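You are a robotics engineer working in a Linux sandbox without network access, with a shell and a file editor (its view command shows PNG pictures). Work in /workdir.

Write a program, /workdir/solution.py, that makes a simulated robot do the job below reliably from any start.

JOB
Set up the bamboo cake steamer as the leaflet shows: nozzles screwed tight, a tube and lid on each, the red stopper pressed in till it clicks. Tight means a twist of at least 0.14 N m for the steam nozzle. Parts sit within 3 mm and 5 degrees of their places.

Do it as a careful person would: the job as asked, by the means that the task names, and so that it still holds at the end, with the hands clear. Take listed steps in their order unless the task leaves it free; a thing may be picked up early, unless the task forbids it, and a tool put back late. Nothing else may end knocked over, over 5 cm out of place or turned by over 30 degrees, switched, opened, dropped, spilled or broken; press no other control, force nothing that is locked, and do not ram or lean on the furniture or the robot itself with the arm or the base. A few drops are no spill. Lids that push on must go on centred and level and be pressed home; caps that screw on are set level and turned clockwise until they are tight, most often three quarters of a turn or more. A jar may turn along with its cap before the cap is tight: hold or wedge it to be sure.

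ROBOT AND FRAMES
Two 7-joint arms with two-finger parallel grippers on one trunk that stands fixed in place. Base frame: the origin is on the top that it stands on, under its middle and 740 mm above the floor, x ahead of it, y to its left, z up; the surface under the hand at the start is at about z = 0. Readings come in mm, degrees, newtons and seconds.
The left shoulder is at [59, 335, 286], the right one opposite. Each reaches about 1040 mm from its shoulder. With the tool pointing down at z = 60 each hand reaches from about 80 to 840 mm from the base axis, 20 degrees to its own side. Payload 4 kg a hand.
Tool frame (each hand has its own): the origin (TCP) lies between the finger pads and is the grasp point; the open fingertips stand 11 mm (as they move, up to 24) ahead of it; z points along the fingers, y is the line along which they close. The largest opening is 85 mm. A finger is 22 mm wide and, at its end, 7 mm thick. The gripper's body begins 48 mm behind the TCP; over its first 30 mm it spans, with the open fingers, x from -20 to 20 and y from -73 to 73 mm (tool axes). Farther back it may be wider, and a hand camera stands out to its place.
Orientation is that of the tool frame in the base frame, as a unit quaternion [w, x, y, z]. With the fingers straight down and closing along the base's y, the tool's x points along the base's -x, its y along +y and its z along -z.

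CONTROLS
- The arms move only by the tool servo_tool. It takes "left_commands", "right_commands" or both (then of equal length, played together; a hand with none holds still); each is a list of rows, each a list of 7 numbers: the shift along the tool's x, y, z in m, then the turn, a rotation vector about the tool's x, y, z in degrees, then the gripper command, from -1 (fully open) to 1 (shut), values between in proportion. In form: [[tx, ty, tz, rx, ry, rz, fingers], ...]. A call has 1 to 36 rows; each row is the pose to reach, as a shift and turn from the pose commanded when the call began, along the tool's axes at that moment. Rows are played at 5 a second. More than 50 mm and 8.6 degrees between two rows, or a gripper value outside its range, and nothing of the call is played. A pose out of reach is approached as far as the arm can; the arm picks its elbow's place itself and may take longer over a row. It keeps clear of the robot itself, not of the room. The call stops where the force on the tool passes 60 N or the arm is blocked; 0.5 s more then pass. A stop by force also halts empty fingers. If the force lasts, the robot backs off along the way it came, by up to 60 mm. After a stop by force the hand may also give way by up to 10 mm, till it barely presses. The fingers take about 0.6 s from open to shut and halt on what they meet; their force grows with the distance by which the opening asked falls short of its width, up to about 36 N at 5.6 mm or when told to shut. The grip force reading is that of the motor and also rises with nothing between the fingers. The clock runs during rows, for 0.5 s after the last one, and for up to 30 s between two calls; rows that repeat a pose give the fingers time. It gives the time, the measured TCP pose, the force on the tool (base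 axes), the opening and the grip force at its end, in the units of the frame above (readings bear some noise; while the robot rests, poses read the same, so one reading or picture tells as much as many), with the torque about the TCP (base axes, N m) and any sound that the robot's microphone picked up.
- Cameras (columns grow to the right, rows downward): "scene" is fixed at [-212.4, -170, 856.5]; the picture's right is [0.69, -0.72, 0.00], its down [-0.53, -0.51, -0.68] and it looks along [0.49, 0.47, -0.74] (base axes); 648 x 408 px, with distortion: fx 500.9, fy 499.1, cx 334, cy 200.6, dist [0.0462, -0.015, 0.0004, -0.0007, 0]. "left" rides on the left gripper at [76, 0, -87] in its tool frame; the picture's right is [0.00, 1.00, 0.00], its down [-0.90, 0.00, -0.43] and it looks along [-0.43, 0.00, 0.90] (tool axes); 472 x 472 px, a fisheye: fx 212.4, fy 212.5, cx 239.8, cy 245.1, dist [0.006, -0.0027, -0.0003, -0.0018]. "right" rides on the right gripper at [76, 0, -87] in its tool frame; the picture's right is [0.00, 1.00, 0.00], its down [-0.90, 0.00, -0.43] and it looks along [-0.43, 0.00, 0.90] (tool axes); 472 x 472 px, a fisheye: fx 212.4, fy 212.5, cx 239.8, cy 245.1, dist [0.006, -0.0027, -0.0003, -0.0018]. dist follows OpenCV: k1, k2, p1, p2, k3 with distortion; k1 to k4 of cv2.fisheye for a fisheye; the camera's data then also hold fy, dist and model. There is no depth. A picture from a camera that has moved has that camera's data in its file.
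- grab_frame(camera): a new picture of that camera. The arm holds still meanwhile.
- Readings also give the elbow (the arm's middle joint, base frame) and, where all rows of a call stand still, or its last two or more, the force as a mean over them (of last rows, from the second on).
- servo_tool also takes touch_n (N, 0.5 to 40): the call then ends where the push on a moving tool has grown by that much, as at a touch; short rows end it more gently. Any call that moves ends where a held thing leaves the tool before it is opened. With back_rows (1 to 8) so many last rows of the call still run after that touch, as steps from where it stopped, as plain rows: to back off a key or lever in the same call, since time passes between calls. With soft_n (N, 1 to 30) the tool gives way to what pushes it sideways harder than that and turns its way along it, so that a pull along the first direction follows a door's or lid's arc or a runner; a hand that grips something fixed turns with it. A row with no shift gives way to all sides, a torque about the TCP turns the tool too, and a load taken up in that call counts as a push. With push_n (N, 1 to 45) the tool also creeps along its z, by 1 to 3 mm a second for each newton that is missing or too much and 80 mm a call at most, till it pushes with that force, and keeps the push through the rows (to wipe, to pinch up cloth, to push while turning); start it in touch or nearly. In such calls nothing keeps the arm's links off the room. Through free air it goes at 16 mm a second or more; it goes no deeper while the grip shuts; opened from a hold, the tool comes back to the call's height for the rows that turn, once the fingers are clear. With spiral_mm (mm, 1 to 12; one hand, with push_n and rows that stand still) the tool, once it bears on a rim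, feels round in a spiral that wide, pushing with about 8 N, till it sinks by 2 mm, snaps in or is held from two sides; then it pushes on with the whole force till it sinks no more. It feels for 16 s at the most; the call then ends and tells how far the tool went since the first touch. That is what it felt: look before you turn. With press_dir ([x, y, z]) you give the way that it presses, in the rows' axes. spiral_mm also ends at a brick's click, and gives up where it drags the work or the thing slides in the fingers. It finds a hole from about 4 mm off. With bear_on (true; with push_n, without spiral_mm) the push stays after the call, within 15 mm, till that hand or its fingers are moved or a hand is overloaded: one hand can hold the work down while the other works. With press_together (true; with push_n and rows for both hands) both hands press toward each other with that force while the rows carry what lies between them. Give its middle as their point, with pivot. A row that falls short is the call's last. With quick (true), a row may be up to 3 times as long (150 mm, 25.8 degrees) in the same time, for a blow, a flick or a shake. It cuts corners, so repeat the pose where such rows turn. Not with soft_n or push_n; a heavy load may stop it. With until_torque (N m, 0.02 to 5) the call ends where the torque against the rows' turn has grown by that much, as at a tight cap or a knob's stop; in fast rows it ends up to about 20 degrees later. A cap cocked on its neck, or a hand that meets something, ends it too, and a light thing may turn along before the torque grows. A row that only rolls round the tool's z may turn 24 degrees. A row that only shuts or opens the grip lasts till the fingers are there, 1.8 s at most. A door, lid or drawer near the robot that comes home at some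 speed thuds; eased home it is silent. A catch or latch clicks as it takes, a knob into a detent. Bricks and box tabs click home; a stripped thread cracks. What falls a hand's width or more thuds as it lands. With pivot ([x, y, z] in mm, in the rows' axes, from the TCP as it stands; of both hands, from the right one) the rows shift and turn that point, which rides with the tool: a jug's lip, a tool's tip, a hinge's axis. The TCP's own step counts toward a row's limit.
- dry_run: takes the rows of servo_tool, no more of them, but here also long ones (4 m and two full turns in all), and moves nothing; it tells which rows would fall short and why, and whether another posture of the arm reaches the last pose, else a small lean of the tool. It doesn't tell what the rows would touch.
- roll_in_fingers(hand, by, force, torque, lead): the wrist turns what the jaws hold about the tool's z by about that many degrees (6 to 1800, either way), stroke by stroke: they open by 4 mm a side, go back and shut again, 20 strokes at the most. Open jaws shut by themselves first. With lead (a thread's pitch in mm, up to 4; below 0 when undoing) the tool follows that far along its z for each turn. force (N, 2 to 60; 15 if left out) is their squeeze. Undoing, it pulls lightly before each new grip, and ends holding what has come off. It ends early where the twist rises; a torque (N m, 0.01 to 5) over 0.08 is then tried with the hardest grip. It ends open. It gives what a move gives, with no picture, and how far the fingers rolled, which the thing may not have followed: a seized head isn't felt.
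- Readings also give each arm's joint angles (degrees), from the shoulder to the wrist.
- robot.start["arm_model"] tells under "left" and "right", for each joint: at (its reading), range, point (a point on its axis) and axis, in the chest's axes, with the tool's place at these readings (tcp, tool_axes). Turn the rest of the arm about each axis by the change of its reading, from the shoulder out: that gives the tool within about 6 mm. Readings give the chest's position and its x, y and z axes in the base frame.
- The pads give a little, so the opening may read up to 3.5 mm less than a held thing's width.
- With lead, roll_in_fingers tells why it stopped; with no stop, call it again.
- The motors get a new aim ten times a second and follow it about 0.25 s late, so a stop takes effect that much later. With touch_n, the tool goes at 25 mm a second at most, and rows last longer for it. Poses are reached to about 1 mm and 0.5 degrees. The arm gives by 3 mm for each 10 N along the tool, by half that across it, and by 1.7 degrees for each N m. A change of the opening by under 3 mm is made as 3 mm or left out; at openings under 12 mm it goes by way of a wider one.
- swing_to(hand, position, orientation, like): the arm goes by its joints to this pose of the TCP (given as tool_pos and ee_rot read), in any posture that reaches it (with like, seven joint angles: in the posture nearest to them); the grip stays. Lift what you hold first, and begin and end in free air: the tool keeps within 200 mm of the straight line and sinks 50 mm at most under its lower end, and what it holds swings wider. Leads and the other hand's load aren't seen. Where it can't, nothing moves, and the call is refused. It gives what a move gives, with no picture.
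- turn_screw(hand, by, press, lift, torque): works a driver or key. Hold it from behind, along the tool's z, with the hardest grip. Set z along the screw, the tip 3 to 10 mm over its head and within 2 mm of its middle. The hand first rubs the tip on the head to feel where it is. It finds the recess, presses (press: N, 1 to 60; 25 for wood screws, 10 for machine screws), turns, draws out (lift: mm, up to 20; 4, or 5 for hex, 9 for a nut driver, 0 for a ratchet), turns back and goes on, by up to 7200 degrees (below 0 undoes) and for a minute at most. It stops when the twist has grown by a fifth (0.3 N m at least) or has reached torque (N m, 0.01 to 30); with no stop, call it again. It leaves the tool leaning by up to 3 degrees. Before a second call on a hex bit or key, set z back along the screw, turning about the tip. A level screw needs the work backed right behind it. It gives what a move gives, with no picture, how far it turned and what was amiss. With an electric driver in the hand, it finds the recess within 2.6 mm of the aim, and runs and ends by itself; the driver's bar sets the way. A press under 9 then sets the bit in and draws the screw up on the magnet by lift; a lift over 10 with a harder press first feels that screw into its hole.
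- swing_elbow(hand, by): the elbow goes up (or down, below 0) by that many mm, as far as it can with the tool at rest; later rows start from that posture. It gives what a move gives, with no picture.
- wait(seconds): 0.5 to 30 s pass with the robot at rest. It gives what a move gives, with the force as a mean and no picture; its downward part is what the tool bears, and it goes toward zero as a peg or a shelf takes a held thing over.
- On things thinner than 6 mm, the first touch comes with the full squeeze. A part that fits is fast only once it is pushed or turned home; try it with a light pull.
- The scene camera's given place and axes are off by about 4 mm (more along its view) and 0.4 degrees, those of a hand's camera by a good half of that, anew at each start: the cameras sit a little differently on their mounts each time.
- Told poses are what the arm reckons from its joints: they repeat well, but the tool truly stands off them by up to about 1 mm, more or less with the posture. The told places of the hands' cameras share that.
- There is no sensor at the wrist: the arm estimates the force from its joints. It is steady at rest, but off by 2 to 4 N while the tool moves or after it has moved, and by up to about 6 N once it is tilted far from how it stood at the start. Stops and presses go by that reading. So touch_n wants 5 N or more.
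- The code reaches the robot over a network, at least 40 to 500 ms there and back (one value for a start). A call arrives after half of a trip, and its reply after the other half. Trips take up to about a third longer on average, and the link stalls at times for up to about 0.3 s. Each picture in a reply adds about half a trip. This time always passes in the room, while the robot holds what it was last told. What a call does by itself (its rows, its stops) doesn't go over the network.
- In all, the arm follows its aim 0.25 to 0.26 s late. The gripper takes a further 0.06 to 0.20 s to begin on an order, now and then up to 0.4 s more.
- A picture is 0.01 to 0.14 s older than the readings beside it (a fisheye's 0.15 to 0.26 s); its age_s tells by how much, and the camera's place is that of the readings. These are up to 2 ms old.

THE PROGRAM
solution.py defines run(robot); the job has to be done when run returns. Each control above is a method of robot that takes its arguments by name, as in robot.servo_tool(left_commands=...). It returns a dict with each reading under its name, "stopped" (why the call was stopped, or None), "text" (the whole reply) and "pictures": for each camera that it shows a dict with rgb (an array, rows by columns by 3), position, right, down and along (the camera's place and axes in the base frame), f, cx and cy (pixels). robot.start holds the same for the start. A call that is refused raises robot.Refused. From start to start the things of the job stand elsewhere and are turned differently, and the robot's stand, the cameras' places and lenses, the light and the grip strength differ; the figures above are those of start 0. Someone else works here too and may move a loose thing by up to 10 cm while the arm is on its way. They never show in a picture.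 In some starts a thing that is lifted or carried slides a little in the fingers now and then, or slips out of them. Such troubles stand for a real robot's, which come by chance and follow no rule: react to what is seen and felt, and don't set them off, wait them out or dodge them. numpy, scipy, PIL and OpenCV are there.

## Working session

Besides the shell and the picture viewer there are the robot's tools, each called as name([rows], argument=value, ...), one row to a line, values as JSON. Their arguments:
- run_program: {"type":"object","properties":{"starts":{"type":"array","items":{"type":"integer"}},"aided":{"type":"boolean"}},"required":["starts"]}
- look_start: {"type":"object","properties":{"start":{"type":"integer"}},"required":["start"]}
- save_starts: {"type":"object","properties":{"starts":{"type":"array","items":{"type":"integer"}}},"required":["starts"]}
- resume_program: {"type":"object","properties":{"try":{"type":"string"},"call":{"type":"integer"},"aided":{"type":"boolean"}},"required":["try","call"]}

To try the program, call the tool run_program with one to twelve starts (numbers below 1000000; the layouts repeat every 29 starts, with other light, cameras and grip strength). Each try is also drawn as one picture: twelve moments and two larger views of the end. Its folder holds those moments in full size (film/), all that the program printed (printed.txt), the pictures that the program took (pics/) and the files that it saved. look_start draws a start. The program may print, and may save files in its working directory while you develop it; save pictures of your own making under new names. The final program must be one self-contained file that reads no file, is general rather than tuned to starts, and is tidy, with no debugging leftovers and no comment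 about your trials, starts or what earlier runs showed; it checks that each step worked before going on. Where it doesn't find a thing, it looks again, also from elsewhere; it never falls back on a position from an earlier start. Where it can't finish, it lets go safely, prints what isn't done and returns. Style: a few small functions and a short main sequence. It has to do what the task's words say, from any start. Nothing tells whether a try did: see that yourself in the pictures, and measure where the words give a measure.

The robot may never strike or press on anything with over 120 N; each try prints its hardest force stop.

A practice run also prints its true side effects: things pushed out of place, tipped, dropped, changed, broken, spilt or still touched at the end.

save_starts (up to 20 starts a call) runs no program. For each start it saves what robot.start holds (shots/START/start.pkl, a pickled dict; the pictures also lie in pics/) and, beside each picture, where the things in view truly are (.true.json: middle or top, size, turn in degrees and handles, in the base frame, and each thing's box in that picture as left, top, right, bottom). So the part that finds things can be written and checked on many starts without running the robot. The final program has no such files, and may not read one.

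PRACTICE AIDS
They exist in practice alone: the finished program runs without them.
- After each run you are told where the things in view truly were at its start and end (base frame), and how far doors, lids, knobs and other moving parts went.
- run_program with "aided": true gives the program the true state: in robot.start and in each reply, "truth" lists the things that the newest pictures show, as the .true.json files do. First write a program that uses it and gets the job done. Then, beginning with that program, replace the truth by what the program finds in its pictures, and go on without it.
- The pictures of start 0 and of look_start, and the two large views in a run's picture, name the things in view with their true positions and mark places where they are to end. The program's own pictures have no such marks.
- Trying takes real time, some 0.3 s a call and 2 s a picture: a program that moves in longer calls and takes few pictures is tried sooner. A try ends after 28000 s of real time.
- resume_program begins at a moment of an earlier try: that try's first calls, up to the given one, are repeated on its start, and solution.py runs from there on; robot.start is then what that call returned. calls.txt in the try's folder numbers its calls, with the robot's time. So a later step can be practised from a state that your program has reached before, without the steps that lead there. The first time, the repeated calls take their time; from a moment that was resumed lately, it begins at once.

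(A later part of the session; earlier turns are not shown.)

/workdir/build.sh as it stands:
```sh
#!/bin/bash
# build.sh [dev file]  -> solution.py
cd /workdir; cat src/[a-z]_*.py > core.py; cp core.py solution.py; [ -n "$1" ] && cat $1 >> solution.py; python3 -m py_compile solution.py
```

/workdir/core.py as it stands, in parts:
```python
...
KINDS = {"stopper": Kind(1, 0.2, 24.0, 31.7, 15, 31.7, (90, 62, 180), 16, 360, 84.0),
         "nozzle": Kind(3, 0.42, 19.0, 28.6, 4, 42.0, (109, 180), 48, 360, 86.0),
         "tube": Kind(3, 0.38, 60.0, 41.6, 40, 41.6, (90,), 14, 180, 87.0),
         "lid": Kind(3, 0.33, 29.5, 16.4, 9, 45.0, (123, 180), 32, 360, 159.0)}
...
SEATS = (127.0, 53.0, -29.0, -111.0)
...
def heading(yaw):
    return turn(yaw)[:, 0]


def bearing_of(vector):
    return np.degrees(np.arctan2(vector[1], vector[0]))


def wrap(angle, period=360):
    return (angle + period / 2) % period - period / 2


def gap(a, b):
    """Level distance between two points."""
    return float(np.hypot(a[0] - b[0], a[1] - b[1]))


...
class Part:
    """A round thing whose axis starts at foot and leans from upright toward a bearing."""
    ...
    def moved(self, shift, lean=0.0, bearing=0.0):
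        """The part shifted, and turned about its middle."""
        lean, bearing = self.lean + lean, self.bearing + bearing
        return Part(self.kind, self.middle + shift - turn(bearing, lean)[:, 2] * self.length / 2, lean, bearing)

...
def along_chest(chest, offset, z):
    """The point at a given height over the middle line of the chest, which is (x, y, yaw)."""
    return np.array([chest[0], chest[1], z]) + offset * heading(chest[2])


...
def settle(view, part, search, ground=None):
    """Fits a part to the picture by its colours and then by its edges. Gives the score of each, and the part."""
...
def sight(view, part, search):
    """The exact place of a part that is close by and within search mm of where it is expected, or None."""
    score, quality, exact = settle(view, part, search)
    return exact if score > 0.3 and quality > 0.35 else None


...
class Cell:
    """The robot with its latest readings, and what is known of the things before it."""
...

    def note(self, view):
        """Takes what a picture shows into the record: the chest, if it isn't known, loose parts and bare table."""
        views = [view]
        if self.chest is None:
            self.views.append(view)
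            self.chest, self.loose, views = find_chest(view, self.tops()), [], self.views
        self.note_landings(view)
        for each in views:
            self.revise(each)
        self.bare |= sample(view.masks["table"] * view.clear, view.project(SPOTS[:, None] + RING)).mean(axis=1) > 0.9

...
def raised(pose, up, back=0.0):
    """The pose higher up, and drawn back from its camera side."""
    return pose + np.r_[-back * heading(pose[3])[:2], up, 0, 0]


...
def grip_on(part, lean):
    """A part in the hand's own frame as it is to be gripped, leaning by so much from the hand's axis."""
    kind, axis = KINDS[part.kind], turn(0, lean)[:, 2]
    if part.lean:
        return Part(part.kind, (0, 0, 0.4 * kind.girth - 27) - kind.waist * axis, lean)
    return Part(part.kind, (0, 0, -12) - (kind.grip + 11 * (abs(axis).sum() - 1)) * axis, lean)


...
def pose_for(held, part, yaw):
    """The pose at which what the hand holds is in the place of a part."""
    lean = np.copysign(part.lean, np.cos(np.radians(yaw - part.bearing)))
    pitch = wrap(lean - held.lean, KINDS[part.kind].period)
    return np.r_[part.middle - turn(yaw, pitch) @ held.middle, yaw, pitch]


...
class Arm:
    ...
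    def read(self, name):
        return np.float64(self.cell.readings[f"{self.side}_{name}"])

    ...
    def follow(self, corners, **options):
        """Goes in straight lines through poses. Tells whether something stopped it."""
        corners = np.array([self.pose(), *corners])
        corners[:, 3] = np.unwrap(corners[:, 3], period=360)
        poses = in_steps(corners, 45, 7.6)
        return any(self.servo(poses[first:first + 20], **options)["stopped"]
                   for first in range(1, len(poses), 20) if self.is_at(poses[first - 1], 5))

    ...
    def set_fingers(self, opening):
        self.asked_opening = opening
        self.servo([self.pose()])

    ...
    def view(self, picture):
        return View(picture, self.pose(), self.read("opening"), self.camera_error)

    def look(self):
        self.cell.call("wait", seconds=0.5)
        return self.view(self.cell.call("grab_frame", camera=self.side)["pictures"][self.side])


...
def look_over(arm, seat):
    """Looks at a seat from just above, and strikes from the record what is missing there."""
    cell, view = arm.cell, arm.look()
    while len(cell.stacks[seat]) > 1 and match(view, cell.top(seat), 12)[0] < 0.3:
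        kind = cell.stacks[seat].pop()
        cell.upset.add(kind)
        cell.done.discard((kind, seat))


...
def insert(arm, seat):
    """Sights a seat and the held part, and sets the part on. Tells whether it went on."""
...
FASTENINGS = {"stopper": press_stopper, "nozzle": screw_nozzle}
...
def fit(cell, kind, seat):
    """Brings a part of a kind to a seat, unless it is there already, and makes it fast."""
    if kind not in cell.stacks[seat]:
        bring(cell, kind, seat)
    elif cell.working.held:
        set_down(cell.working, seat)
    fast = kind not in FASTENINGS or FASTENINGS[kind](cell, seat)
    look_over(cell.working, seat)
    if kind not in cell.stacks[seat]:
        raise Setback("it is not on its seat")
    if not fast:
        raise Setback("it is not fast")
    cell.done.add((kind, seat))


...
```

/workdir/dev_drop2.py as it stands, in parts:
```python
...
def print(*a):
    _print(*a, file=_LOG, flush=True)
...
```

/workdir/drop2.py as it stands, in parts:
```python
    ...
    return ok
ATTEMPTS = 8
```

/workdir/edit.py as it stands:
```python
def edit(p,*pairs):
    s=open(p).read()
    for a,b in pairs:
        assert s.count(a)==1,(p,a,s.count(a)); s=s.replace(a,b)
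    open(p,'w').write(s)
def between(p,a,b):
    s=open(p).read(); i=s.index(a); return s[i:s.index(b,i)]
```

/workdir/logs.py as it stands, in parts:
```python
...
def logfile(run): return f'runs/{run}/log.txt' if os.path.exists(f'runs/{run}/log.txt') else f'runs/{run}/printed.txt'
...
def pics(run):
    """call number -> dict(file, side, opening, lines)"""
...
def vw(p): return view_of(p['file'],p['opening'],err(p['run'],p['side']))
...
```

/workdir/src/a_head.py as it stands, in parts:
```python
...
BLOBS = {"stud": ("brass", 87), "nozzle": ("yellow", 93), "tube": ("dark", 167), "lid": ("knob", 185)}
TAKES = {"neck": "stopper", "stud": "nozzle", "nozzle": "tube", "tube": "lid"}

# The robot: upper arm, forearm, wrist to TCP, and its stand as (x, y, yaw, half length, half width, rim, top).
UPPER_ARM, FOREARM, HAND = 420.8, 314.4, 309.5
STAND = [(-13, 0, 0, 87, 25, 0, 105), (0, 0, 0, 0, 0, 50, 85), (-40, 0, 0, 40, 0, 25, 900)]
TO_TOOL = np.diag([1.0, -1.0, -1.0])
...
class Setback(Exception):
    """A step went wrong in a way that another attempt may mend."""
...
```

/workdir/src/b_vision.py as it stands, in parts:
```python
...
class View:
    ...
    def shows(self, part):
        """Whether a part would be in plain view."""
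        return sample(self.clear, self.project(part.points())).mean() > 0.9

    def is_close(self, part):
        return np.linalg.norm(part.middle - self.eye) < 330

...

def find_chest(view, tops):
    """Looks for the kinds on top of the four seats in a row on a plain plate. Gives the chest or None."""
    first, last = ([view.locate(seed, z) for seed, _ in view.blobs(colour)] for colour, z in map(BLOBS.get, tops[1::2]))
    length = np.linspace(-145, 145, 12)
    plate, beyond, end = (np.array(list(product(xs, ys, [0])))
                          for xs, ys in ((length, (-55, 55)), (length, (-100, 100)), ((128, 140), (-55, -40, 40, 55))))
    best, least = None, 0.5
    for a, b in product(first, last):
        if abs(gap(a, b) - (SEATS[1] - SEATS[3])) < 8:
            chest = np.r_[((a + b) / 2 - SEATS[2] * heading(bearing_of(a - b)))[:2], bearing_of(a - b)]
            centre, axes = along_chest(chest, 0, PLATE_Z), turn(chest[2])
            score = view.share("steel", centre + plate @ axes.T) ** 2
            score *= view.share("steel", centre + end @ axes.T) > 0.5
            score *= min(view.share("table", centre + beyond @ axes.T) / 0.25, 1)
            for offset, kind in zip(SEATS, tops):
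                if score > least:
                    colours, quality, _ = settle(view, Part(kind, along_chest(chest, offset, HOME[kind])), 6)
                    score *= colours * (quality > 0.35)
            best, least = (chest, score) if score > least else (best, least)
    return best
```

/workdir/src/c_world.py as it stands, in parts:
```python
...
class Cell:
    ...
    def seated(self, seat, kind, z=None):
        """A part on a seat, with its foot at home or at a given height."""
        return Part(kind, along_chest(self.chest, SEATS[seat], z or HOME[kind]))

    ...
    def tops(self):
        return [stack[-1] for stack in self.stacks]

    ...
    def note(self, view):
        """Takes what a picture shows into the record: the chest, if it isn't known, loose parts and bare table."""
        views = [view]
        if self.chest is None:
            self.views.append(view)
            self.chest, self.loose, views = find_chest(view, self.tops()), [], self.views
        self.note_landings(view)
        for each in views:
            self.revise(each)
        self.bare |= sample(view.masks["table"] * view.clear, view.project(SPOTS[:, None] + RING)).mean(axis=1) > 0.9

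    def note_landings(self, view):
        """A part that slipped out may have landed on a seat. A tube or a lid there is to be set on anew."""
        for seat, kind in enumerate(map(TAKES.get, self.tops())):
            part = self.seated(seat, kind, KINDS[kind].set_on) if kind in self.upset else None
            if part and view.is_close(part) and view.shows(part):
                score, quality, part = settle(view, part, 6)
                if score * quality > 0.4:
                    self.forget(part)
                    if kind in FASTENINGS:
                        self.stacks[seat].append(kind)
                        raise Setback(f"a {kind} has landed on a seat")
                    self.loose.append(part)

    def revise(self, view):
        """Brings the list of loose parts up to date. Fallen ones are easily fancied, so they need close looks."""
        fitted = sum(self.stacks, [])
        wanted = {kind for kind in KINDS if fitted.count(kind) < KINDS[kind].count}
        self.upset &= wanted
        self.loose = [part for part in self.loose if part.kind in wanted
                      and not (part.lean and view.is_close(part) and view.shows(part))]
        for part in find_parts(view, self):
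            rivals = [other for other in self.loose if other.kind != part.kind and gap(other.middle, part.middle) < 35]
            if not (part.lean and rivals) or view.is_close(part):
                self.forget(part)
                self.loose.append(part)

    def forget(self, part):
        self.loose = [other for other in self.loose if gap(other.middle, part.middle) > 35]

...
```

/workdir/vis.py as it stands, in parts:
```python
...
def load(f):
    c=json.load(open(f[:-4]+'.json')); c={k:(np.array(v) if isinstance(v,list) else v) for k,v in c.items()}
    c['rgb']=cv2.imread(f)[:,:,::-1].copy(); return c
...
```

View /tmp/a.png

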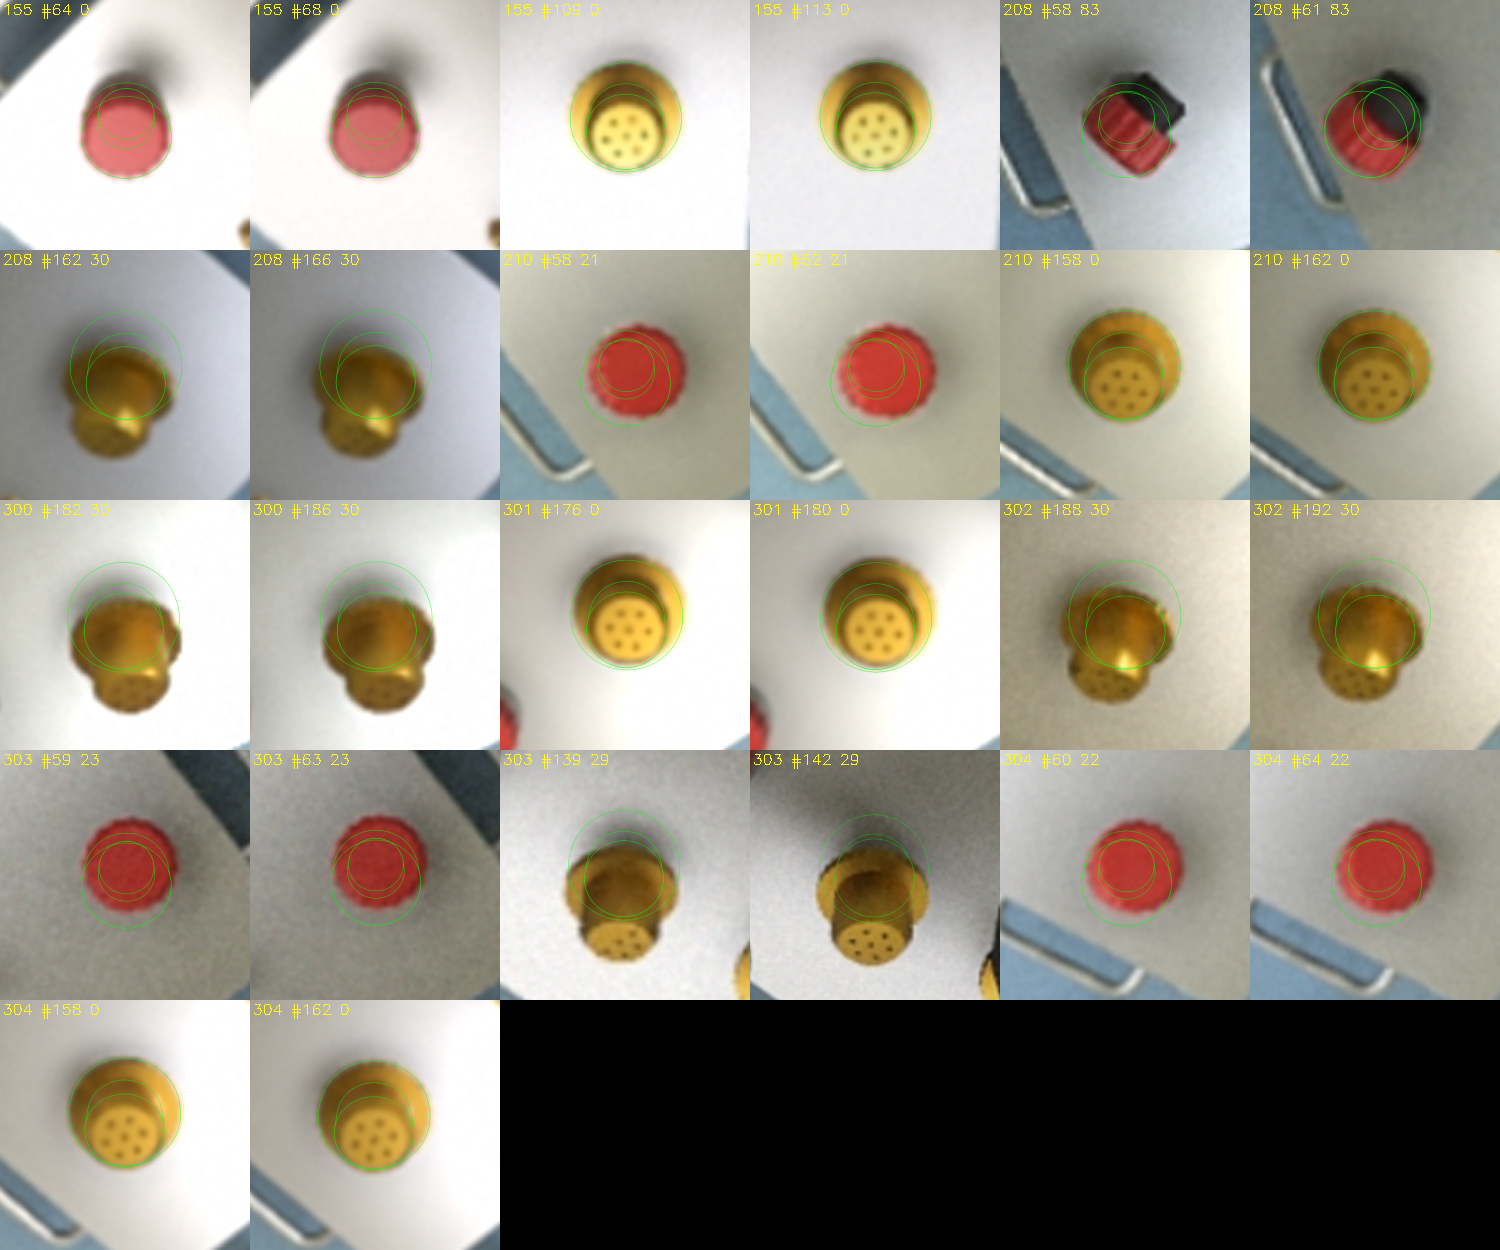

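```bash
cd /workdir && cat > t43.py <<'E'
from logs import *
import pickle,time
PERCHES = {"stopper": [(22, 3, 4.5), (85, 5, 8.5)], "nozzle": [(30, 12, 3.5)]}
def ways(view, level):
    W = [level] + [level.moved(aside * heading(bearing) + (0, 0, rise), lean, bearing) for (lean, aside, rise), bearing in product(PERCHES.get(level.kind, ()), range(0, 360, 30))]
    out=[]
    for w in W:
        s,q,p=settle(view,w,2); d=gap(p.middle,w.middle); out.append((s*q*np.exp(-(d/7)**2),s,q,d,p))
    return out
for o in pickle.load(open('perch.pkl','rb')):
    v=vw(o['p']); level=Part(o['kind'],along_chest(o['chest'],SEATS[o['seat']],KINDS[o['kind']].set_on)); t=time.time()
    W=ways(v,level); s=''
    for lean in sorted({w[4].lean for w in W}):
        b=max((w for w in W if w[4].lean==lean),key=lambda w:w[0]); s+=f" | L{lean:.0f} {b[0]:.2f} ({b[1]:.2f} {b[2]:.2f} d{b[3]:.1f}) b{wrap(b[4].bearing-bearing_of(o['off'])):.0f} e{gap(b[4].middle,o['centre']):.1f}"
    print(o['p']['run'][9:],o['n'],o['kind'],o['tilt'],s,f'{time.time()-t:.1f}s')
E
python t43.py | awk '!/tube|lid/ || NR%3==0'
```

```text
155 64 stopper 0  | L0 0.83 (0.89 0.94 d0.6) b-20 e1.1 | L22 0.64 (0.94 0.95 d4.0) b43 e1.5 | L85 0.25 (0.76 0.52 d4.7) b115 e0.6 0.7s
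155 68 stopper 0  | L0 0.83 (0.89 0.93 d0.4) b-3 e0.8 | L22 0.65 (0.94 0.93 d3.9) b41 e1.3 | L85 0.26 (0.72 0.47 d3.6) b85 e1.4 0.8s
155 109 nozzle 0  | L0 0.91 (0.98 0.93 d0.2) b2 e1.7 | L30 0.50 (0.96 0.86 d5.0) b38 e5.8 0.4s
155 113 nozzle 0  | L0 0.89 (0.98 0.90 d0.2) b1 e1.7 | L30 0.51 (0.97 0.84 d4.8) b29 e5.9 0.4s
155 213 tube 0  | L0 0.74 (0.97 0.78 d1.1) b-4 e1.6 0.0s
208 58 stopper 83  | L0 0.26 (0.72 0.55 d4.5) b62 e1.4 | L22 0.41 (0.71 0.58 d0.5) b7 e2.7 | L85 0.17 (0.54 0.48 d4.5) b-63 e2.0 0.8s
208 61 stopper 83  | L0 0.37 (0.74 0.59 d2.8) b67 e3.2 | L22 0.49 (0.76 0.65 d0.8) b-21 e3.0 | L85 0.22 (0.52 0.63 d4.4) b-38 e2.0 0.7s
208 162 nozzle 30  | L0 0.09 (0.75 0.44 d7.9) b-111 e4.2 | L30 0.79 (0.96 0.92 d2.4) b0 e1.1 0.3s
208 166 nozzle 30  | L0 0.09 (0.74 0.42 d7.7) b-106 e4.4 | L30 0.76 (0.96 0.90 d2.5) b0 e1.4 0.3s
210 58 stopper 21  | L0 0.44 (0.98 0.75 d5.0) b-68 e1.8 | L22 0.91 (0.96 0.96 d0.9) b43 e0.5 | L85 0.32 (0.71 0.52 d2.5) b-7 e1.9 0.7s
210 62 stopper 21  | L0 0.44 (0.98 0.76 d5.0) b-68 e1.8 | L22 0.92 (0.96 0.96 d0.8) b43 e0.5 | L85 0.31 (0.69 0.51 d2.6) b-7 e2.0 0.7s
210 158 nozzle 0  | L0 0.94 (1.00 0.95 d0.4) b-169 e0.2 | L30 0.47 (0.97 0.83 d5.2) b88 e7.2 0.3s
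210 162 nozzle 0  | L0 0.93 (1.00 0.94 d0.4) b-169 e0.2 | L30 0.47 (0.97 0.83 d5.1) b89 e7.2 0.3s
210 224 tube 0  | L0 0.76 (0.95 0.81 d0.5) b-157 e0.8 0.0s
300 182 nozzle 30  | L0 0.12 (0.70 0.36 d5.9) b178 e8.6 | L30 0.71 (0.95 0.89 d2.9) b-4 e1.2 0.4s
300 186 nozzle 30  | L0 0.06 (0.71 0.38 d8.7) b-152 e5.9 | L30 0.72 (0.95 0.92 d3.0) b-2 e1.0 0.4s
300 412 lid 0  | L0 0.55 (0.98 0.57 d0.9) b110 e1.7 0.0s
301 176 nozzle 0  | L0 0.83 (0.98 0.94 d2.3) b28 e0.8 | L30 0.70 (0.97 0.85 d2.7) b-38 e7.8 0.3s
301 180 nozzle 0  | L0 0.83 (0.98 0.94 d2.4) b29 e1.1 | L30 0.69 (0.96 0.84 d2.9) b-38 e7.9 0.3s
301 208 tube 0  | L0 0.74 (0.98 0.86 d2.6) b25 e2.2 0.0s
301 325 lid 0  | L0 0.42 (0.95 0.52 d2.7) b72 e1.6 0.0s
302 188 nozzle 30  | L0 0.16 (0.82 0.44 d6.3) b-110 e3.2 | L30 0.87 (0.96 0.95 d1.3) b-1 e2.2 0.4s
302 192 nozzle 30  | L0 0.25 (0.83 0.41 d3.8) b-114 e5.7 | L30 0.87 (0.96 0.94 d1.4) b-1 e2.2 0.3s
302 548 lid 0  | L0 0.44 (0.94 0.55 d2.9) b-40 e2.4 0.0s
303 59 stopper 23  | L0 0.40 (0.92 0.88 d5.9) b-133 e3.1 | L22 0.93 (1.00 0.98 d1.4) b2 e1.6 | L85 0.22 (0.61 0.41 d2.8) b13 e2.1 0.7s
303 63 stopper 23  | L0 0.42 (0.93 0.92 d5.9) b-132 e3.1 | L22 0.93 (1.00 0.97 d1.4) b4 e1.6 | L85 0.20 (0.59 0.42 d3.1) b37 e2.6 0.8s
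303 139 nozzle 29  | L0 0.19 (0.72 0.33 d3.2) b133 e12.1 | L30 0.78 (0.98 0.93 d2.8) b-1 e1.3 0.3s
303 142 nozzle 29  | L0 0.03 (0.73 0.64 d11.4) b162 e3.5 | L30 0.68 (0.98 0.86 d3.2) b-2 e0.6 0.4s
303 235 tube 0  | L0 0.75 (0.97 0.88 d2.6) b121 e2.4 0.0s
303 284 lid 0  | L0 0.62 (0.96 0.66 d1.1) b-141 e1.6 0.0s
304 60 stopper 22  | L0 0.45 (0.97 0.82 d5.3) b-95 e2.2 | L22 0.89 (0.95 0.95 d0.7) b15 e0.8 | L85 0.27 (0.64 0.50 d2.9) b-31 e2.1 0.7s
304 64 stopper 22  | L0 0.44 (0.97 0.82 d5.4) b-94 e2.3 | L22 0.89 (0.95 0.95 d0.8) b14 e0.8 | L85 0.27 (0.63 0.50 d2.9) b-31 e2.1 0.7s
304 158 nozzle 0  | L0 0.94 (0.99 0.95 d0.3) b104 e1.1 | L30 0.43 (0.94 0.82 d5.3) b26 e6.0 0.4s
304 162 nozzle 0  | L0 0.94 (0.99 0.95 d0.3) b104 e1.0 | L30 0.44 (0.94 0.82 d5.2) b27 e6.1 0.4s
304 208 tube 0  | L0 0.77 (0.99 0.81 d1.4) b93 e0.7 0.0s
```

```bash
cd /workdir && cat > dev_lift.py <<'E'

def run(robot):
    st = dict(robot.start)
    cell = Cell.__new__(Cell)
    cell.robot, cell.readings, cell.heard = robot, st, ""
    cell.readings.update(robot.wait(seconds=0.5))
    cell.arms = [Arm(cell, "left"), Arm(cell, "right")]
    arm = cell.working = cell.arms[1]
    cell.chest = np.array([450.0, 155, 82])
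    print(arm.pose())
    part = sight(arm.look(), Part("nozzle", along_chest(cell.chest, SEATS[2], 86)), 12)
    print(part.middle)
    pose = pose_for(grip_on(part, 0), part, arm.pose()[3])
    arm.asked_opening = 50
    arm.follow([raised(pose, 40)])
    print(arm.follow([pose], touch_n=9))
    arm.set_fingers(0)
    for up in (1, 3, 6, 10, 25):
        print(arm.follow([raised(pose, up)], touch_n=8), arm.pose().round(1), arm.read("contact_force"), arm.read("opening"))
E
./build.sh dev_lift.py
```

```text
(no output)
```

resume_program(try="021_start208", call=104)

```text
start 208: the program ran to its end; ended at 288 s after 11 calls; force stops 0; side effects: putu nozzle1 is still touched; picture: runs/024_start208/film.png
truly, at the start (base frame, mm): steam chest middle [450.0, 155.0, 48.0], turned 82.0 degrees; bamboo tube middle [233.0, 621.0, 40.0], turned -144.0 degrees; tube lid middle [247.0, -158.0, 17.0], turned -9.0 degrees; bamboo tube middle [165.0, 288.0, 40.0], turned 57.0 degrees; tube lid middle [278.0, 288.0, 17.0], turned -61.0 degrees; bamboo tube middle [273.0, 56.0, 40.0], turned 148.0 degrees; tube lid middle [197.0, 423.0, 17.0], turned 155.0 degrees; steam nozzle middle [458.0, 507.0, 14.0], turned -165.0 degrees; steam nozzle middle [151.0, 200.0, 14.0], turned 47.0 degrees; steam nozzle middle [48.0, 172.0, 14.0], turned 100.0 degrees; filler stopper middle [278.0, 209.0, 15.0], turned 179.0 degrees; grated palm sugar jar middle [710.0, 620.0, 55.0], turned -96.0 degrees; coarse rice flour box middle [730.0, 750.0, 80.0], turned -82.0 degrees; leaflet middle [690.0, 282.0, 133.0], turned -89.0 degrees
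truly, at the end (base frame, mm): steam chest middle [450.0, 155.0, 48.0], turned 82.0 degrees; bamboo tube middle [233.0, 621.0, 40.0], turned -144.0 degrees; tube lid middle [247.0, -158.0, 17.0], turned -9.0 degrees; bamboo tube middle [165.0, 288.0, 40.0], turned 57.0 degrees; tube lid middle [278.0, 288.0, 17.0], turned -61.0 degrees; bamboo tube middle [273.0, 56.0, 40.0], turned 148.0 degrees; tube lid middle [197.0, 423.0, 17.0], turned 155.0 degrees; steam nozzle middle [458.0, 507.0, 14.0], turned -165.0 degrees; steam nozzle middle [447.0, 127.0, 125.0], turned -52.0 degrees; steam nozzle middle [435.0, 44.0, 95.0], turned 44.0 degrees; filler stopper middle [467.0, 280.0, 98.0], turned -158.0 degrees; leaflet middle [690.0, 282.0, 133.0], turned -89.0 degrees; grated palm sugar jar middle [710.0, 620.0, 55.0], turned -96.0 degrees
[443.6        127.         258.9        -44.72430086 -10.24893838]
[447.71611259 126.78353036  99.5       ]
False
False [446.9 125.8 117.  -44.6   0. ] [-3.8 -3.8  1.8] 28.8
False [447.  125.8 117.  -44.6  -0. ] [-6.1 -5.1 -1.8] 28.8
False [ 4.510e+02  1.291e+02  1.262e+02 -4.500e+01  1.000e-01] [ 0.5 -2.   0. ] 28.8
False [ 4.466e+02  1.270e+02  1.273e+02 -4.520e+01 -2.000e-01] [ 0.6 -2.3 -1.4] 28.8
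False [448.2 127.2 142.5 -44.6   0. ] [ 0.2 -1.3 -0.7] 28.8
```

```bash
cd /workdir && cat > /tmp/e.py <<'E'
import sys; sys.path.insert(0,'/workdir')
from edit import *
edit('src/a_head.py',
('''TAKES = {"neck": "stopper", "stud": "nozzle", "nozzle": "tube", "tube": "lid"}
''','''TAKES = {"neck": "stopper", "stud": "nozzle", "nozzle": "tube", "tube": "lid"}

# How a part can hang cocked on its seat: its lean, and how far its middle is then aside and up.
COCKED = {"stopper": [(22, 3, 4.5)], "nozzle": [(30, 12, 3.5)]}
'''))
edit('src/b_vision.py',
('''def find_chest(view, tops):
''','''def find_landed(view, level):
    """The part that is on a seat, either where it would be if level, or cocked. None if the seat is free."""
    ways = [level] + [level.moved(aside * heading(bearing) + (0, 0, up), lean, bearing)
                      for (lean, aside, up), bearing in product(COCKED.get(level.kind, ()), range(0, 360, 30))]
    fits = [(*settle(view, way, 3), way) for way in ways]
    score, quality, part, _ = max(fits, key=lambda fit: fit[0] * fit[1] - gap(fit[2].middle, fit[3].middle) / 20)
    return part if score * quality > 0.4 else None


def find_chest(view, tops):
'''))
edit('src/c_world.py',
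(between('src/c_world.py','    def note_landings','    def revise'),
'''    def note_landings(self, view):
        """A part that slipped out may have landed on a seat. It stays only if it is level and is to be made fast."""
        for seat, kind in enumerate(map(TAKES.get, self.tops())):
            level = self.seated(seat, kind, KINDS[kind].set_on) if kind in self.upset else None
            if level and view.is_close(level) and view.shows(level) and (part := find_landed(view, level)):
                self.forget(part)
                if kind in FASTENINGS and not part.lean:
                    self.stacks[seat].append(kind)
                    raise Setback(f"a {kind} has landed on a seat")
                self.loose.append(part)

'''),
('''        self.note_landings(view)
        for each in views:
            self.revise(each)
''','''        for each in views:
            self.revise(each)
        self.note_landings(view)
'''))
E
python /tmp/e.py && ./build.sh && cat > t44.py <<'E'
from logs import *
import pickle,time
for o in pickle.load(open('perch.pkl','rb')):
    v=vw(o['p']); level=Part(o['kind'],along_chest(o['chest'],SEATS[o['seat']],KINDS[o['kind']].set_on))
    p=find_landed(v,level); print(o['kind'][0],o['tilt'],'->',p and p.lean,end='; ')
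print()
import t39
R=pickle.load(open('seatcheck.pkl','rb')); bad=n=0; cache={}
for run,k,kind,there,held,s,q,d,dist,seat in R:
    if not there and dist<330 and kind in COCKED:
        if run not in cache:
            m=re.findall(r'calibrate: .* chest \[(.*?)\]',open(logfile(run)).read()); cache[run]=(pics(run),np.array(m[-1].split(),float))
        P,chest=cache[run]; n+=1
        if find_landed(vw(P[k]),Part(kind,along_chest(chest,SEATS[seat],KINDS[kind].set_on))): bad+=1; print(run,k,kind)
print(bad,n)
E
python t44.py
```

```text
s 0 -> 0.0; s 0 -> 0.0; n 0 -> 0.0; n 0 -> 0.0; t 0 -> 0.0; t 0 -> 0.0; l 0 -> 0.0; l 0 -> 0.0; s 83 -> 22.0; s 83 -> 22.0; n 30 -> 30.0; n 30 -> 30.0; s 21 -> 22.0; s 21 -> 22.0; n 0 -> 0.0; n 0 -> 0.0; t 0 -> 0.0; t 0 -> 0.0; l 0 -> 0.0; l 0 -> 0.0; n 30 -> 30.0; n 30 -> 30.0; l 0 -> 0.0; l 0 -> 0.0; n 0 -> 0.0; n 0 -> 0.0; t 0 -> 0.0; t 0 -> 0.0; l 0 -> 0.0; l 0 -> 0.0; n 30 -> 30.0; n 30 -> 30.0; l 0 -> 0.0; l 0 -> 0.0; s 23 -> 22.0; s 23 -> 22.0; n 29 -> 30.0; n 29 -> 30.0; t 0 -> 0.0; t 0 -> 0.0; l 0 -> 0.0; l 0 -> 0.0; s 22 -> 22.0; s 22 -> 22.0; n 0 -> 0.0; n 0 -> 0.0; t 0 -> 0.0; t 0 -> 0.0; l 0 -> 0.0; l 0 -> 0.0; 
0 117
```

```bash
cd /workdir && cat > /tmp/e.py <<'E'
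import sys; sys.path.insert(0,'/workdir')
from edit import *
edit('src/c_world.py',
('''    def note(self, view):
''','''    def strike(self, seat):
        """Takes the top part of a seat off the record, so that it is looked for again."""
        kind = self.stacks[seat].pop()
        self.upset.add(kind)
        self.done.discard((kind, seat))

    def note(self, view):
'''))
edit('src/e_skills.py',
('''        kind = cell.stacks[seat].pop()
        cell.upset.add(kind)
        cell.done.discard((kind, seat))
''','''        cell.strike(seat)
'''),
('''    fast = kind not in FASTENINGS or FASTENINGS[kind](cell, seat)
    look_over(cell.working, seat)
    if kind not in cell.stacks[seat]:
        raise Setback("it is not on its seat")
    if not fast:
        raise Setback("it is not fast")
''','''    if kind in FASTENINGS and not FASTENINGS[kind](cell, seat):
        cell.strike(seat)
        raise Setback("it is not fast")
    look_over(cell.working, seat)
    if kind not in cell.stacks[seat]:
        raise Setback("it is not on its seat")
'''))
E
python /tmp/e.py && sed -i 's/^ATTEMPTS = 8/ATTEMPTS = 12/' drop2.py && cat dev.py drop2.py > dev_drop2.py && ./build.sh dev_drop2.py && awk 'length>120' core.py
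```

```text
(no output)
```

run_program(starts=[208,210,300,302,303,304,305,306], aided=true)

```text
start 208: the program ran to its end; ended at 948 s after 432 calls; force stops 0; side effects: none; picture: runs/025_start208/film.png
truly, at the start (base frame, mm): steam chest middle [450.0, 155.0, 48.0], turned 82.0 degrees; bamboo tube middle [233.0, 621.0, 40.0], turned -144.0 degrees; tube lid middle [247.0, -158.0, 17.0], turned -9.0 degrees; bamboo tube middle [165.0, 288.0, 40.0], turned 57.0 degrees; tube lid middle [278.0, 288.0, 17.0], turned -61.0 degrees; bamboo tube middle [273.0, 56.0, 40.0], turned 148.0 degrees; tube lid middle [197.0, 423.0, 17.0], turned 155.0 degrees; steam nozzle middle [458.0, 507.0, 14.0], turned -165.0 degrees; steam nozzle middle [151.0, 200.0, 14.0], turned 47.0 degrees; steam nozzle middle [48.0, 172.0, 14.0], turned 100.0 degrees; filler stopper middle [278.0, 209.0, 15.0], turned 179.0 degrees; grated palm sugar jar middle [710.0, 620.0, 55.0], turned -96.0 degrees; coarse rice flour box middle [730.0, 750.0, 80.0], turned -82.0 degrees; leaflet middle [690.0, 282.0, 133.0], turned -89.0 degrees
truly, at the end (base frame, mm): steam chest middle [450.0, 155.0, 48.0], turned 82.0 degrees; bamboo tube middle [446.0, 125.0, 126.0], turned 105.0 degrees; tube lid middle [435.0, 45.0, 175.0], turned -31.0 degrees; bamboo tube middle [421.0, 188.0, 102.0], turned 24.0 degrees; tube lid middle [446.0, 126.0, 175.0], turned -123.0 degrees; bamboo tube middle [435.0, 44.0, 126.0], turned -175.0 degrees; tube lid middle [197.0, 423.0, 17.0], turned 155.0 degrees; steam nozzle middle [457.0, 207.0, 95.0], turned 133.0 degrees; steam nozzle middle [435.0, 44.0, 95.0], turned -102.0 degrees; filler stopper middle [468.0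, 281.0, 106.0], turned -161.0 degrees; grated palm sugar jar middle [710.0, 620.0, 55.0], turned -96.0 degrees
FAILED stopper 0
FAILED tube 1

start 210: the program ran to its end; ended at 833 s after 293 calls; force stops 0; side effects: none; picture: runs/025_start210/film.png
truly, at the start (base frame, mm): steam chest middle [389.0, -17.0, 48.0], turned -100.0 degrees; bamboo tube middle [240.0, 174.0, 40.0], turned -114.0 degrees; tube lid middle [217.0, -67.0, 17.0], turned 86.0 degrees; bamboo tube middle [415.0, 280.0, 40.0], turned -111.0 degrees; tube lid middle [137.0, 107.0, 17.0], turned 12.0 degrees; bamboo tube middle [393.0, -350.0, 40.0], turned -147.0 degrees; tube lid middle [365.0, 453.0, 17.0], turned -12.0 degrees; steam nozzle middle [37.0, 121.0, 14.0], turned 28.0 degrees; steam nozzle middle [293.0, -305.0, 14.0], turned 37.0 degrees; steam nozzle middle [183.0, 254.0, 14.0], turned 119.0 degrees; filler stopper middle [348.0, 274.0, 15.0], turned 177.0 degrees; coarse rice flour box middle [730.0, 500.0, 80.0], turned -82.0 degrees; grated palm sugar jar middle [710.0, 370.0, 55.0], turned -96.0 degrees; leaflet middle [654.0, 59.0, 133.0], turned -89.0 degrees
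truly, at the end (base frame, mm): steam chest middle [389.0, -17.0, 48.0], turned -100.0 degrees; bamboo tube middle [394.0, 13.0, 126.0], turned -127.0 degrees; tube lid middle [381.0, -68.0, 175.0], turned 135.0 degrees; bamboo tube middle [408.0, 93.0, 126.0], turned -132.0 degrees; tube lid middle [395.0, 12.0, 175.0], turned 34.0 degrees; bamboo tube middle [380.0, -68.0, 126.0], turned -80.0 degrees; tube lid middle [408.0, 94.0, 175.0], turned -84.0 degrees; steam nozzle middle [394.0, 12.0, 95.0], turned -51.0 degrees; steam nozzle middle [380.0, -68.0, 95.0], turned 3.0 degrees; filler stopper middle [367.0, -141.0, 98.0], turned 129.0 degrees; kopitiam cup middle [697.0, -532.0, 33.0], turned -60.0 degrees; coarse rice flour box middle [730.0, 500.0, 80.0], turned -82.0 degrees

start 300: the program ran to its end; ended at 822 s after 327 calls; force stops 0; side effects: none; picture: runs/025_start300/film.png
truly, at the start (base frame, mm): steam chest middle [390.0, -76.0, 48.0], turned 90.0 degrees; bamboo tube middle [436.0, 240.0, 40.0], turned -101.0 degrees; tube lid middle [241.0, -80.0, 17.0], turned -102.0 degrees; bamboo tube middle [277.0, 226.0, 40.0], turned -150.0 degrees; tube lid middle [130.0, -118.0, 17.0], turned -139.0 degrees; bamboo tube middle [419.0, -322.0, 40.0], turned -178.0 degrees; tube lid middle [201.0, 84.0, 17.0], turned 55.0 degrees; steam nozzle middle [404.0, 338.0, 14.0], turned -153.0 degrees; steam nozzle middle [237.0, -5.0, 14.0], turned -68.0 degrees; steam nozzle middle [114.0, -9.0, 14.0], turned 179.0 degrees; filler stopper middle [96.0, 89.0, 15.0], turned 37.0 degrees; leaflet middle [631.0, 36.0, 133.0], turned -81.0 degrees
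truly, at the end (base frame, mm): steam chest middle [390.0, -76.0, 48.0], turned 90.0 degrees; bamboo tube middle [391.0, -24.0, 126.0], turned -118.0 degrees; tube lid middle [391.0, -105.0, 175.0], turned -99.0 degrees; bamboo tube middle [391.0, -106.0, 126.0], turned 176.0 degrees; tube lid middle [391.0, -189.0, 175.0], turned -87.0 degrees; bamboo tube middle [390.0, -188.0, 126.0], turned -155.0 degrees; tube lid middle [391.0, -23.0, 175.0], turned 69.0 degrees; steam nozzle middle [390.0, -24.0, 95.0], turned 95.0 degrees; steam nozzle middle [390.0, -106.0, 95.0], turned -155.0 degrees; steam nozzle middle [390.0, -188.0, 95.0], turned 139.0 degrees; filler stopper middle [391.0, 50.0, 98.0], turned 118.0 degrees; kopitiam cup middle [697.0, -582.0, 33.0], turned -60.0 degrees; coarse rice flour box middle [730.0, 450.0, 80.0], turned -82.0 degrees

start 302: the program ran to its end; ended at 1153 s after 462 calls; force stops 0; side effects: none; picture: runs/025_start302/film.png
truly, at the start (base frame, mm): steam chest middle [417.0, 164.0, 48.0], turned 85.0 degrees; bamboo tube middle [231.0, 398.0, 40.0], turned -7.0 degrees; tube lid middle [351.0, -273.0, 17.0], turned 28.0 degrees; bamboo tube middle [129.0, 435.0, 40.0], turned 70.0 degrees; tube lid middle [341.0, -81.0, 17.0], turned -81.0 degrees; bamboo tube middle [55.0, 149.0, 40.0], turned -149.0 degrees; tube lid middle [282.0, 474.0, 17.0], turned 63.0 degrees; steam nozzle middle [221.0, 165.0, 14.0], turned 46.0 degrees; steam nozzle middle [259.0, 88.0, 14.0], turned -43.0 degrees; steam nozzle middle [160.0, 274.0, 14.0], turned 99.0 degrees; filler stopper middle [454.0, -172.0, 15.0], turned -3.0 degrees; leaflet middle [662.0, 219.0, 133.0], turned -92.0 degrees
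truly, at the end (base frame, mm): steam chest middle [418.0, 164.0, 48.0], turned 85.0 degrees; bamboo tube middle [379.0, 192.0, 102.0], turned -155.0 degrees; tube lid middle [408.0, 53.0, 175.0], turned 56.0 degrees; bamboo tube middle [415.0, 134.0, 126.0], turned -168.0 degrees; tube lid middle [416.0, 135.0, 175.0], turned -169.0 degrees; bamboo tube middle [408.0, 53.0, 126.0], turned 158.0 degrees; tube lid middle [282.0, 474.0, 17.0], turned 63.0 degrees; steam nozzle middle [408.0, 52.0, 95.0], turned -54.0 degrees; steam nozzle middle [422.0, 216.0, 95.0], turned 76.0 degrees; filler stopper middle [428.0, 290.0, 98.0], turned -42.0 degrees; grated palm sugar jar middle [710.0, 520.0, 55.0], turned -96.0 degrees; coarse rice flour box middle [730.0, 650.0, 80.0], turned -82.0 degrees
FAILED tube 1

start 303: the program ran to its end; ended at 805 s after 325 calls; force stops 0; side effects: none; picture: runs/025_start303/film.png
truly, at the start (base frame, mm): steam chest middle [335.0, -62.0, 48.0], turned 84.0 degrees; bamboo tube middle [257.0, 314.0, 40.0], turned 60.0 degrees; tube lid middle [257.0, -322.0, 17.0], turned 162.0 degrees; bamboo tube middle [497.0, 205.0, 40.0], turned -117.0 degrees; tube lid middle [117.0, 22.0, 17.0], turned -111.0 degrees; bamboo tube middle [190.0, -318.0, 40.0], turned 177.0 degrees; tube lid middle [258.0, 240.0, 17.0], turned 169.0 degrees; steam nozzle middle [357.0, 243.0, 14.0], turned -128.0 degrees; steam nozzle middle [137.0, -64.0, 14.0], turned -167.0 degrees; steam nozzle middle [67.0, 168.0, 14.0], turned -18.0 degrees; filler stopper middle [136.0, 138.0, 15.0], turned -157.0 degrees; leaflet middle [584.0, -104.0, 133.0], turned -86.0 degrees; grated palm sugar jar middle [710.0, 320.0,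 55.0], turned -96.0 degrees
truly, at the end (base frame, mm): steam chest middle [335.0, -62.0, 48.0], turned 84.0 degrees; bamboo tube middle [339.0, -10.0, 126.0], turned 1.0 degrees; tube lid middle [323.0, -174.0, 175.0], turned -177.0 degrees; bamboo tube middle [331.0, -92.0, 126.0], turned 104.0 degrees; tube lid middle [332.0, -92.0, 175.0], turned -164.0 degrees; bamboo tube middle [323.0, -174.0, 126.0], turned -163.0 degrees; tube lid middle [340.0, -10.0, 175.0], turned 117.0 degrees; steam nozzle middle [323.0, -173.0, 95.0], turned 123.0 degrees; filler stopper middle [348.0, 63.0, 98.0], turned 154.0 degrees; kopitiam cup middle [697.0, -582.0, 33.0], turned -60.0 degrees; coarse rice flour box middle [730.0, 450.0, 80.0], turned -82.0 degrees

start 304: the program ran to its end; ended at 821 s after 306 calls; force stops 0; side effects: none; picture: runs/025_start304/film.png
truly, at the start (base frame, mm): steam chest middle [457.0, 116.0, 48.0], turned -90.0 degrees; bamboo tube middle [297.0, 252.0, 40.0], turned -26.0 degrees; tube lid middle [177.0, -87.0, 17.0], turned 1.0 degrees; bamboo tube middle [356.0, 408.0, 40.0], turned 144.0 degrees; tube lid middle [145.0, -150.0, 17.0], turned 87.0 degrees; bamboo tube middle [513.0, -143.0, 40.0], turned -110.0 degrees; tube lid middle [123.0, 143.0, 17.0], turned -175.0 degrees; steam nozzle middle [244.0, 484.0, 14.0], turned -38.0 degrees; steam nozzle middle [280.0, 125.0, 14.0], turned -112.0 degrees; steam nozzle middle [194.0, 263.0, 14.0], turned -124.0 degrees; filler stopper middle [315.0, -130.0, 15.0], turned -40.0 degrees
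truly, at the end (base frame, mm): steam chest middle [457.0, 116.0, 48.0], turned -90.0 degrees; bamboo tube middle [457.0, 147.0, 126.0], turned -48.0 degrees; tube lid middle [457.0, 147.0, 175.0], turned 66.0 degrees; bamboo tube middle [457.0, 228.0, 126.0], turned 84.0 degrees; tube lid middle [457.0, 64.0, 175.0], turned 160.0 degrees; bamboo tube middle [456.0, 65.0, 126.0], turned -84.0 degrees; tube lid middle [457.0, 229.0, 175.0], turned -93.0 degrees; steam nozzle middle [457.0, 228.0, 95.0], turned -115.0 degrees; steam nozzle middle [456.0, 64.0, 95.0], turned 62.0 degrees; steam nozzle middle [457.0, 146.0, 95.0], turned -155.0 degrees; filler stopper middle [456.0, -10.0, 98.0], turned -59.0 degrees; grated palm sugar jar middle [710.0, 520.0, 55.0], turned -96.0 degrees; coarse rice flour box middle [730.0, 650.0, 80.0], turned -82.0 degrees

start 305: the program ran to its end; ended at 835 s after 338 calls; force stops 0; side effects: none; picture: runs/025_start305/film.png
truly, at the start (base frame, mm): steam chest middle [390.0, -64.0, 48.0], turned -96.0 degrees; bamboo tube middle [321.0, 301.0, 40.0], turned -161.0 degrees; tube lid middle [300.0, -325.0, 17.0], turned 89.0 degrees; bamboo tube middle [180.0, 65.0, 40.0], turned -179.0 degrees; tube lid middle [225.0, -186.0, 17.0], turned 62.0 degrees; bamboo tube middle [133.0, -73.0, 40.0], turned 172.0 degrees; tube lid middle [361.0, 225.0, 17.0], turned 169.0 degrees; steam nozzle middle [109.0, 186.0, 14.0], turned 118.0 degrees; steam nozzle middle [214.0, -371.0, 14.0], turned -32.0 degrees; steam nozzle middle [214.0, -24.0, 14.0], turned -118.0 degrees; filler stopper middle [455.0, -335.0, 15.0], turned -4.0 degrees; leaflet middle [662.0, -100.0, 133.0], turned -98.0 degrees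; kopitiam cup middle [697.0, -582.0, 33.0], turned -60.0 degrees
truly, at the end (base frame, mm): steam chest middle [390.0, -64.0, 48.0], turned -96.0 degrees; bamboo tube middle [402.0, 47.0, 126.0], turned 166.0 degrees; tube lid middle [384.0, -117.0, 175.0], turned 142.0 degrees; bamboo tube middle [393.0, -35.0, 126.0], turned 105.0 degrees; tube lid middle [393.0, -34.0, 175.0], turned 64.0 degrees; bamboo tube middle [384.0, -116.0, 126.0], turned 129.0 degrees; tube lid middle [402.0, 48.0, 175.0], turned 145.0 degrees; steam nozzle middle [402.0, 47.0, 95.0], turned -28.0 degrees; steam nozzle middle [384.0, -116.0, 95.0], turned 16.0 degrees; steam nozzle middle [393.0, -35.0, 95.0], turned -84.0 degrees; filler stopper middle [377.0, -190.0, 98.0], turned 140.0 degrees; kopitiam cup middle [697.0, -582.0, 33.0], turned -60.0 degrees; coarse rice flour box middle [730.0, 450.0, 80.0], turned -82.0 degrees

start 306: the program ran to its end; ended at 781 s after 318 calls; force stops 0; side effects: none; picture: runs/025_start306/film.png
truly, at the start (base frame, mm): steam chest middle [437.0, 21.0, 48.0], turned -113.0 degrees; bamboo tube middle [127.0, 244.0, 40.0], turned -107.0 degrees; tube lid middle [56.0, -160.0, 17.0], turned 110.0 degrees; bamboo tube middle [260.0, 352.0, 40.0], turned 69.0 degrees; tube lid middle [242.0, -188.0, 17.0], turned 71.0 degrees; bamboo tube middle [364.0, -339.0, 40.0], turned -57.0 degrees; tube lid middle [126.0, -127.0, 17.0], turned 177.0 degrees; steam nozzle middle [229.0, -95.0, 14.0], turned -98.0 degrees; steam nozzle middle [222.0, -371.0, 14.0], turned -44.0 degrees; steam nozzle middle [164.0, 81.0, 14.0], turned -108.0 degrees; filler stopper middle [247.0, 84.0, 15.0], turned 121.0 degrees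; leaflet middle [694.0, -27.0, 133.0], turned -89.0 degrees; kopitiam cup middle [697.0, -582.0, 33.0], turned -60.0 degrees; grated palm sugar jar middle [710.0, 320.0, 55.0], turned -96.0 degrees
truly, at the end (base frame, mm): steam chest middle [437.0, 21.0, 48.0], turned -113.0 degrees; bamboo tube middle [449.0, 49.0, 126.0], turned -138.0 degrees; tube lid middle [449.0, 50.0, 175.0], turned 172.0 degrees; bamboo tube middle [480.0, 125.0, 126.0], turned -12.0 degrees; tube lid middle [417.0, -27.0, 175.0], turned 124.0 degrees; bamboo tube middle [417.0, -27.0, 126.0], turned -17.0 degrees; tube lid middle [481.0, 125.0, 175.0], turned -108.0 degrees; steam nozzle middle [449.0, 49.0, 95.0], turned -66.0 degrees; steam nozzle middle [417.0, -27.0, 95.0], turned -2.0 degrees; steam nozzle middle [481.0, 124.0, 95.0], turned -76.0 degrees; filler stopper middle [388.0, -95.0, 98.0], turned 78.0 degrees; kopitiam cup middle [697.0, -582.0, 33.0], turned -60.0 degrees; coarse rice flour box middle [730.0, 450.0, 80.0], turned -82.0 degrees
```

```bash
cd /workdir; python ev.py 025 stopper,nozzle 330; python ev.py 025_start208 tube 500;  python ev.py 025_start302 tube 500
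```

```text
025_start208
   stopper 0 c278,208l DROP |LOST #58T(467,281,106,56) c467,282^/L22lh20 |a stopper has landed on a seat |it is not fast #76T(468,281,106,57) c468,282^/L22lh20 |a stopper has landed on a seat |it is not fast #94T(467,281,106,54) c468,282^/L22lh20 |a stopper has landed on a seat |it is not fast #112T(468,281,106,51) c468,282^/L22lh20 |a stopp...er has landed on a seat FAILED
   nozzle 3 c54,174r DROP |LOST #163T(434,30,103,28) c434,31^/L30rh-30 put390,-90L0 o40.9 | c390,-86r IN
   nozzle 2 c152,202r |LOST c167,195r IN
025_start210
   stopper 0 c347,272r DROP |LOST |a stopper has landed on a seat
   nozzle 3 c183,254r DROP |LOST |a nozzle has landed on a seat
025_start300
   stopper 0 c96,88r DROP |LOST #53T(306,133,16,90) c307,134/L90rh-80 put150,180L90 o31.5 | #70T(150,187,16,90) c149,187/L90rh-40 put180,180L0 o34.0 | c184,182r IN
   nozzle 1 c404,338l DROP |LOST |a nozzle has landed on a seat
025_start302
   stopper 0 c452,-168l DROP |LOST #63T(387,214,96,62) c388,215^/L62lh-50 put300,240L0 o33.6 | c296,242l IN
   nozzle 2 c219,167l DROP |LOST #141T(416,143,103,30) c417,144^/L30lh-30 put270,120L0 o42.8 | c267,122l SPIRAL IN
025_start303
   stopper 0 c132,139r DROP |LOST #59T(347,67,103,23) c347,68^/L22rh20 put300,180L0 o31.7 | c298,181r |LOST c365,169r IN
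   nozzle 1 c357,243r DROP |LOST |a nozzle has landed on a seat
025_start304
   stopper 0 c316,-129r DROP |LOST |a stopper has landed on a seat
   nozzle 1 c280,125l DROP |LOST #78T(448,78,103,27) c448,79^/L30lh-30 put330,60L0 o40.7 | c329,58l IN
025_start305
   stopper 0 c454,-334r DROP |LOST #52T(410,-49,97,90) c409,-49^/L90rh-40 put240,-270L0 o31.6 | c239,-271l IN
   nozzle 3 c105,192r DROP |LOST #162T(396,57,103,29) c397,56^/L30rh-30 put300,150L0 o40.8 | c300,153r IN
025_start306
   stopper 0 c245,85r DROP |LOST |a stopper has landed on a seat
   nozzle 1 c220,-374l DROP |LOST |a nozzle has landed on a seat
025_start208
   tube 2 c165,288r put330,210L0 o40.3 | c333,208r DROP |LOST #314T(421,188,102,90) c233,619l IN
   tube 1 #337T(421,188,102,90) |no tube is found within reach FAILED
025_start302
   tube 2 c231,396l DROP |LOST #243T(379,192,102,90) c127,440l put210,360L0 |LOST #257T(379,192,102,90),(175,400,21,90) c176,401/L90rh-40 put240,330L0 o41.6 | #277T(379,192,102,90) c240,330r IN
   tube 1 #297T(379,192,102,90) c390,218^/L90rh-40 x |UNSEEN c390,218^/L90rh-40 x |no tube is found within reach FAILED
```

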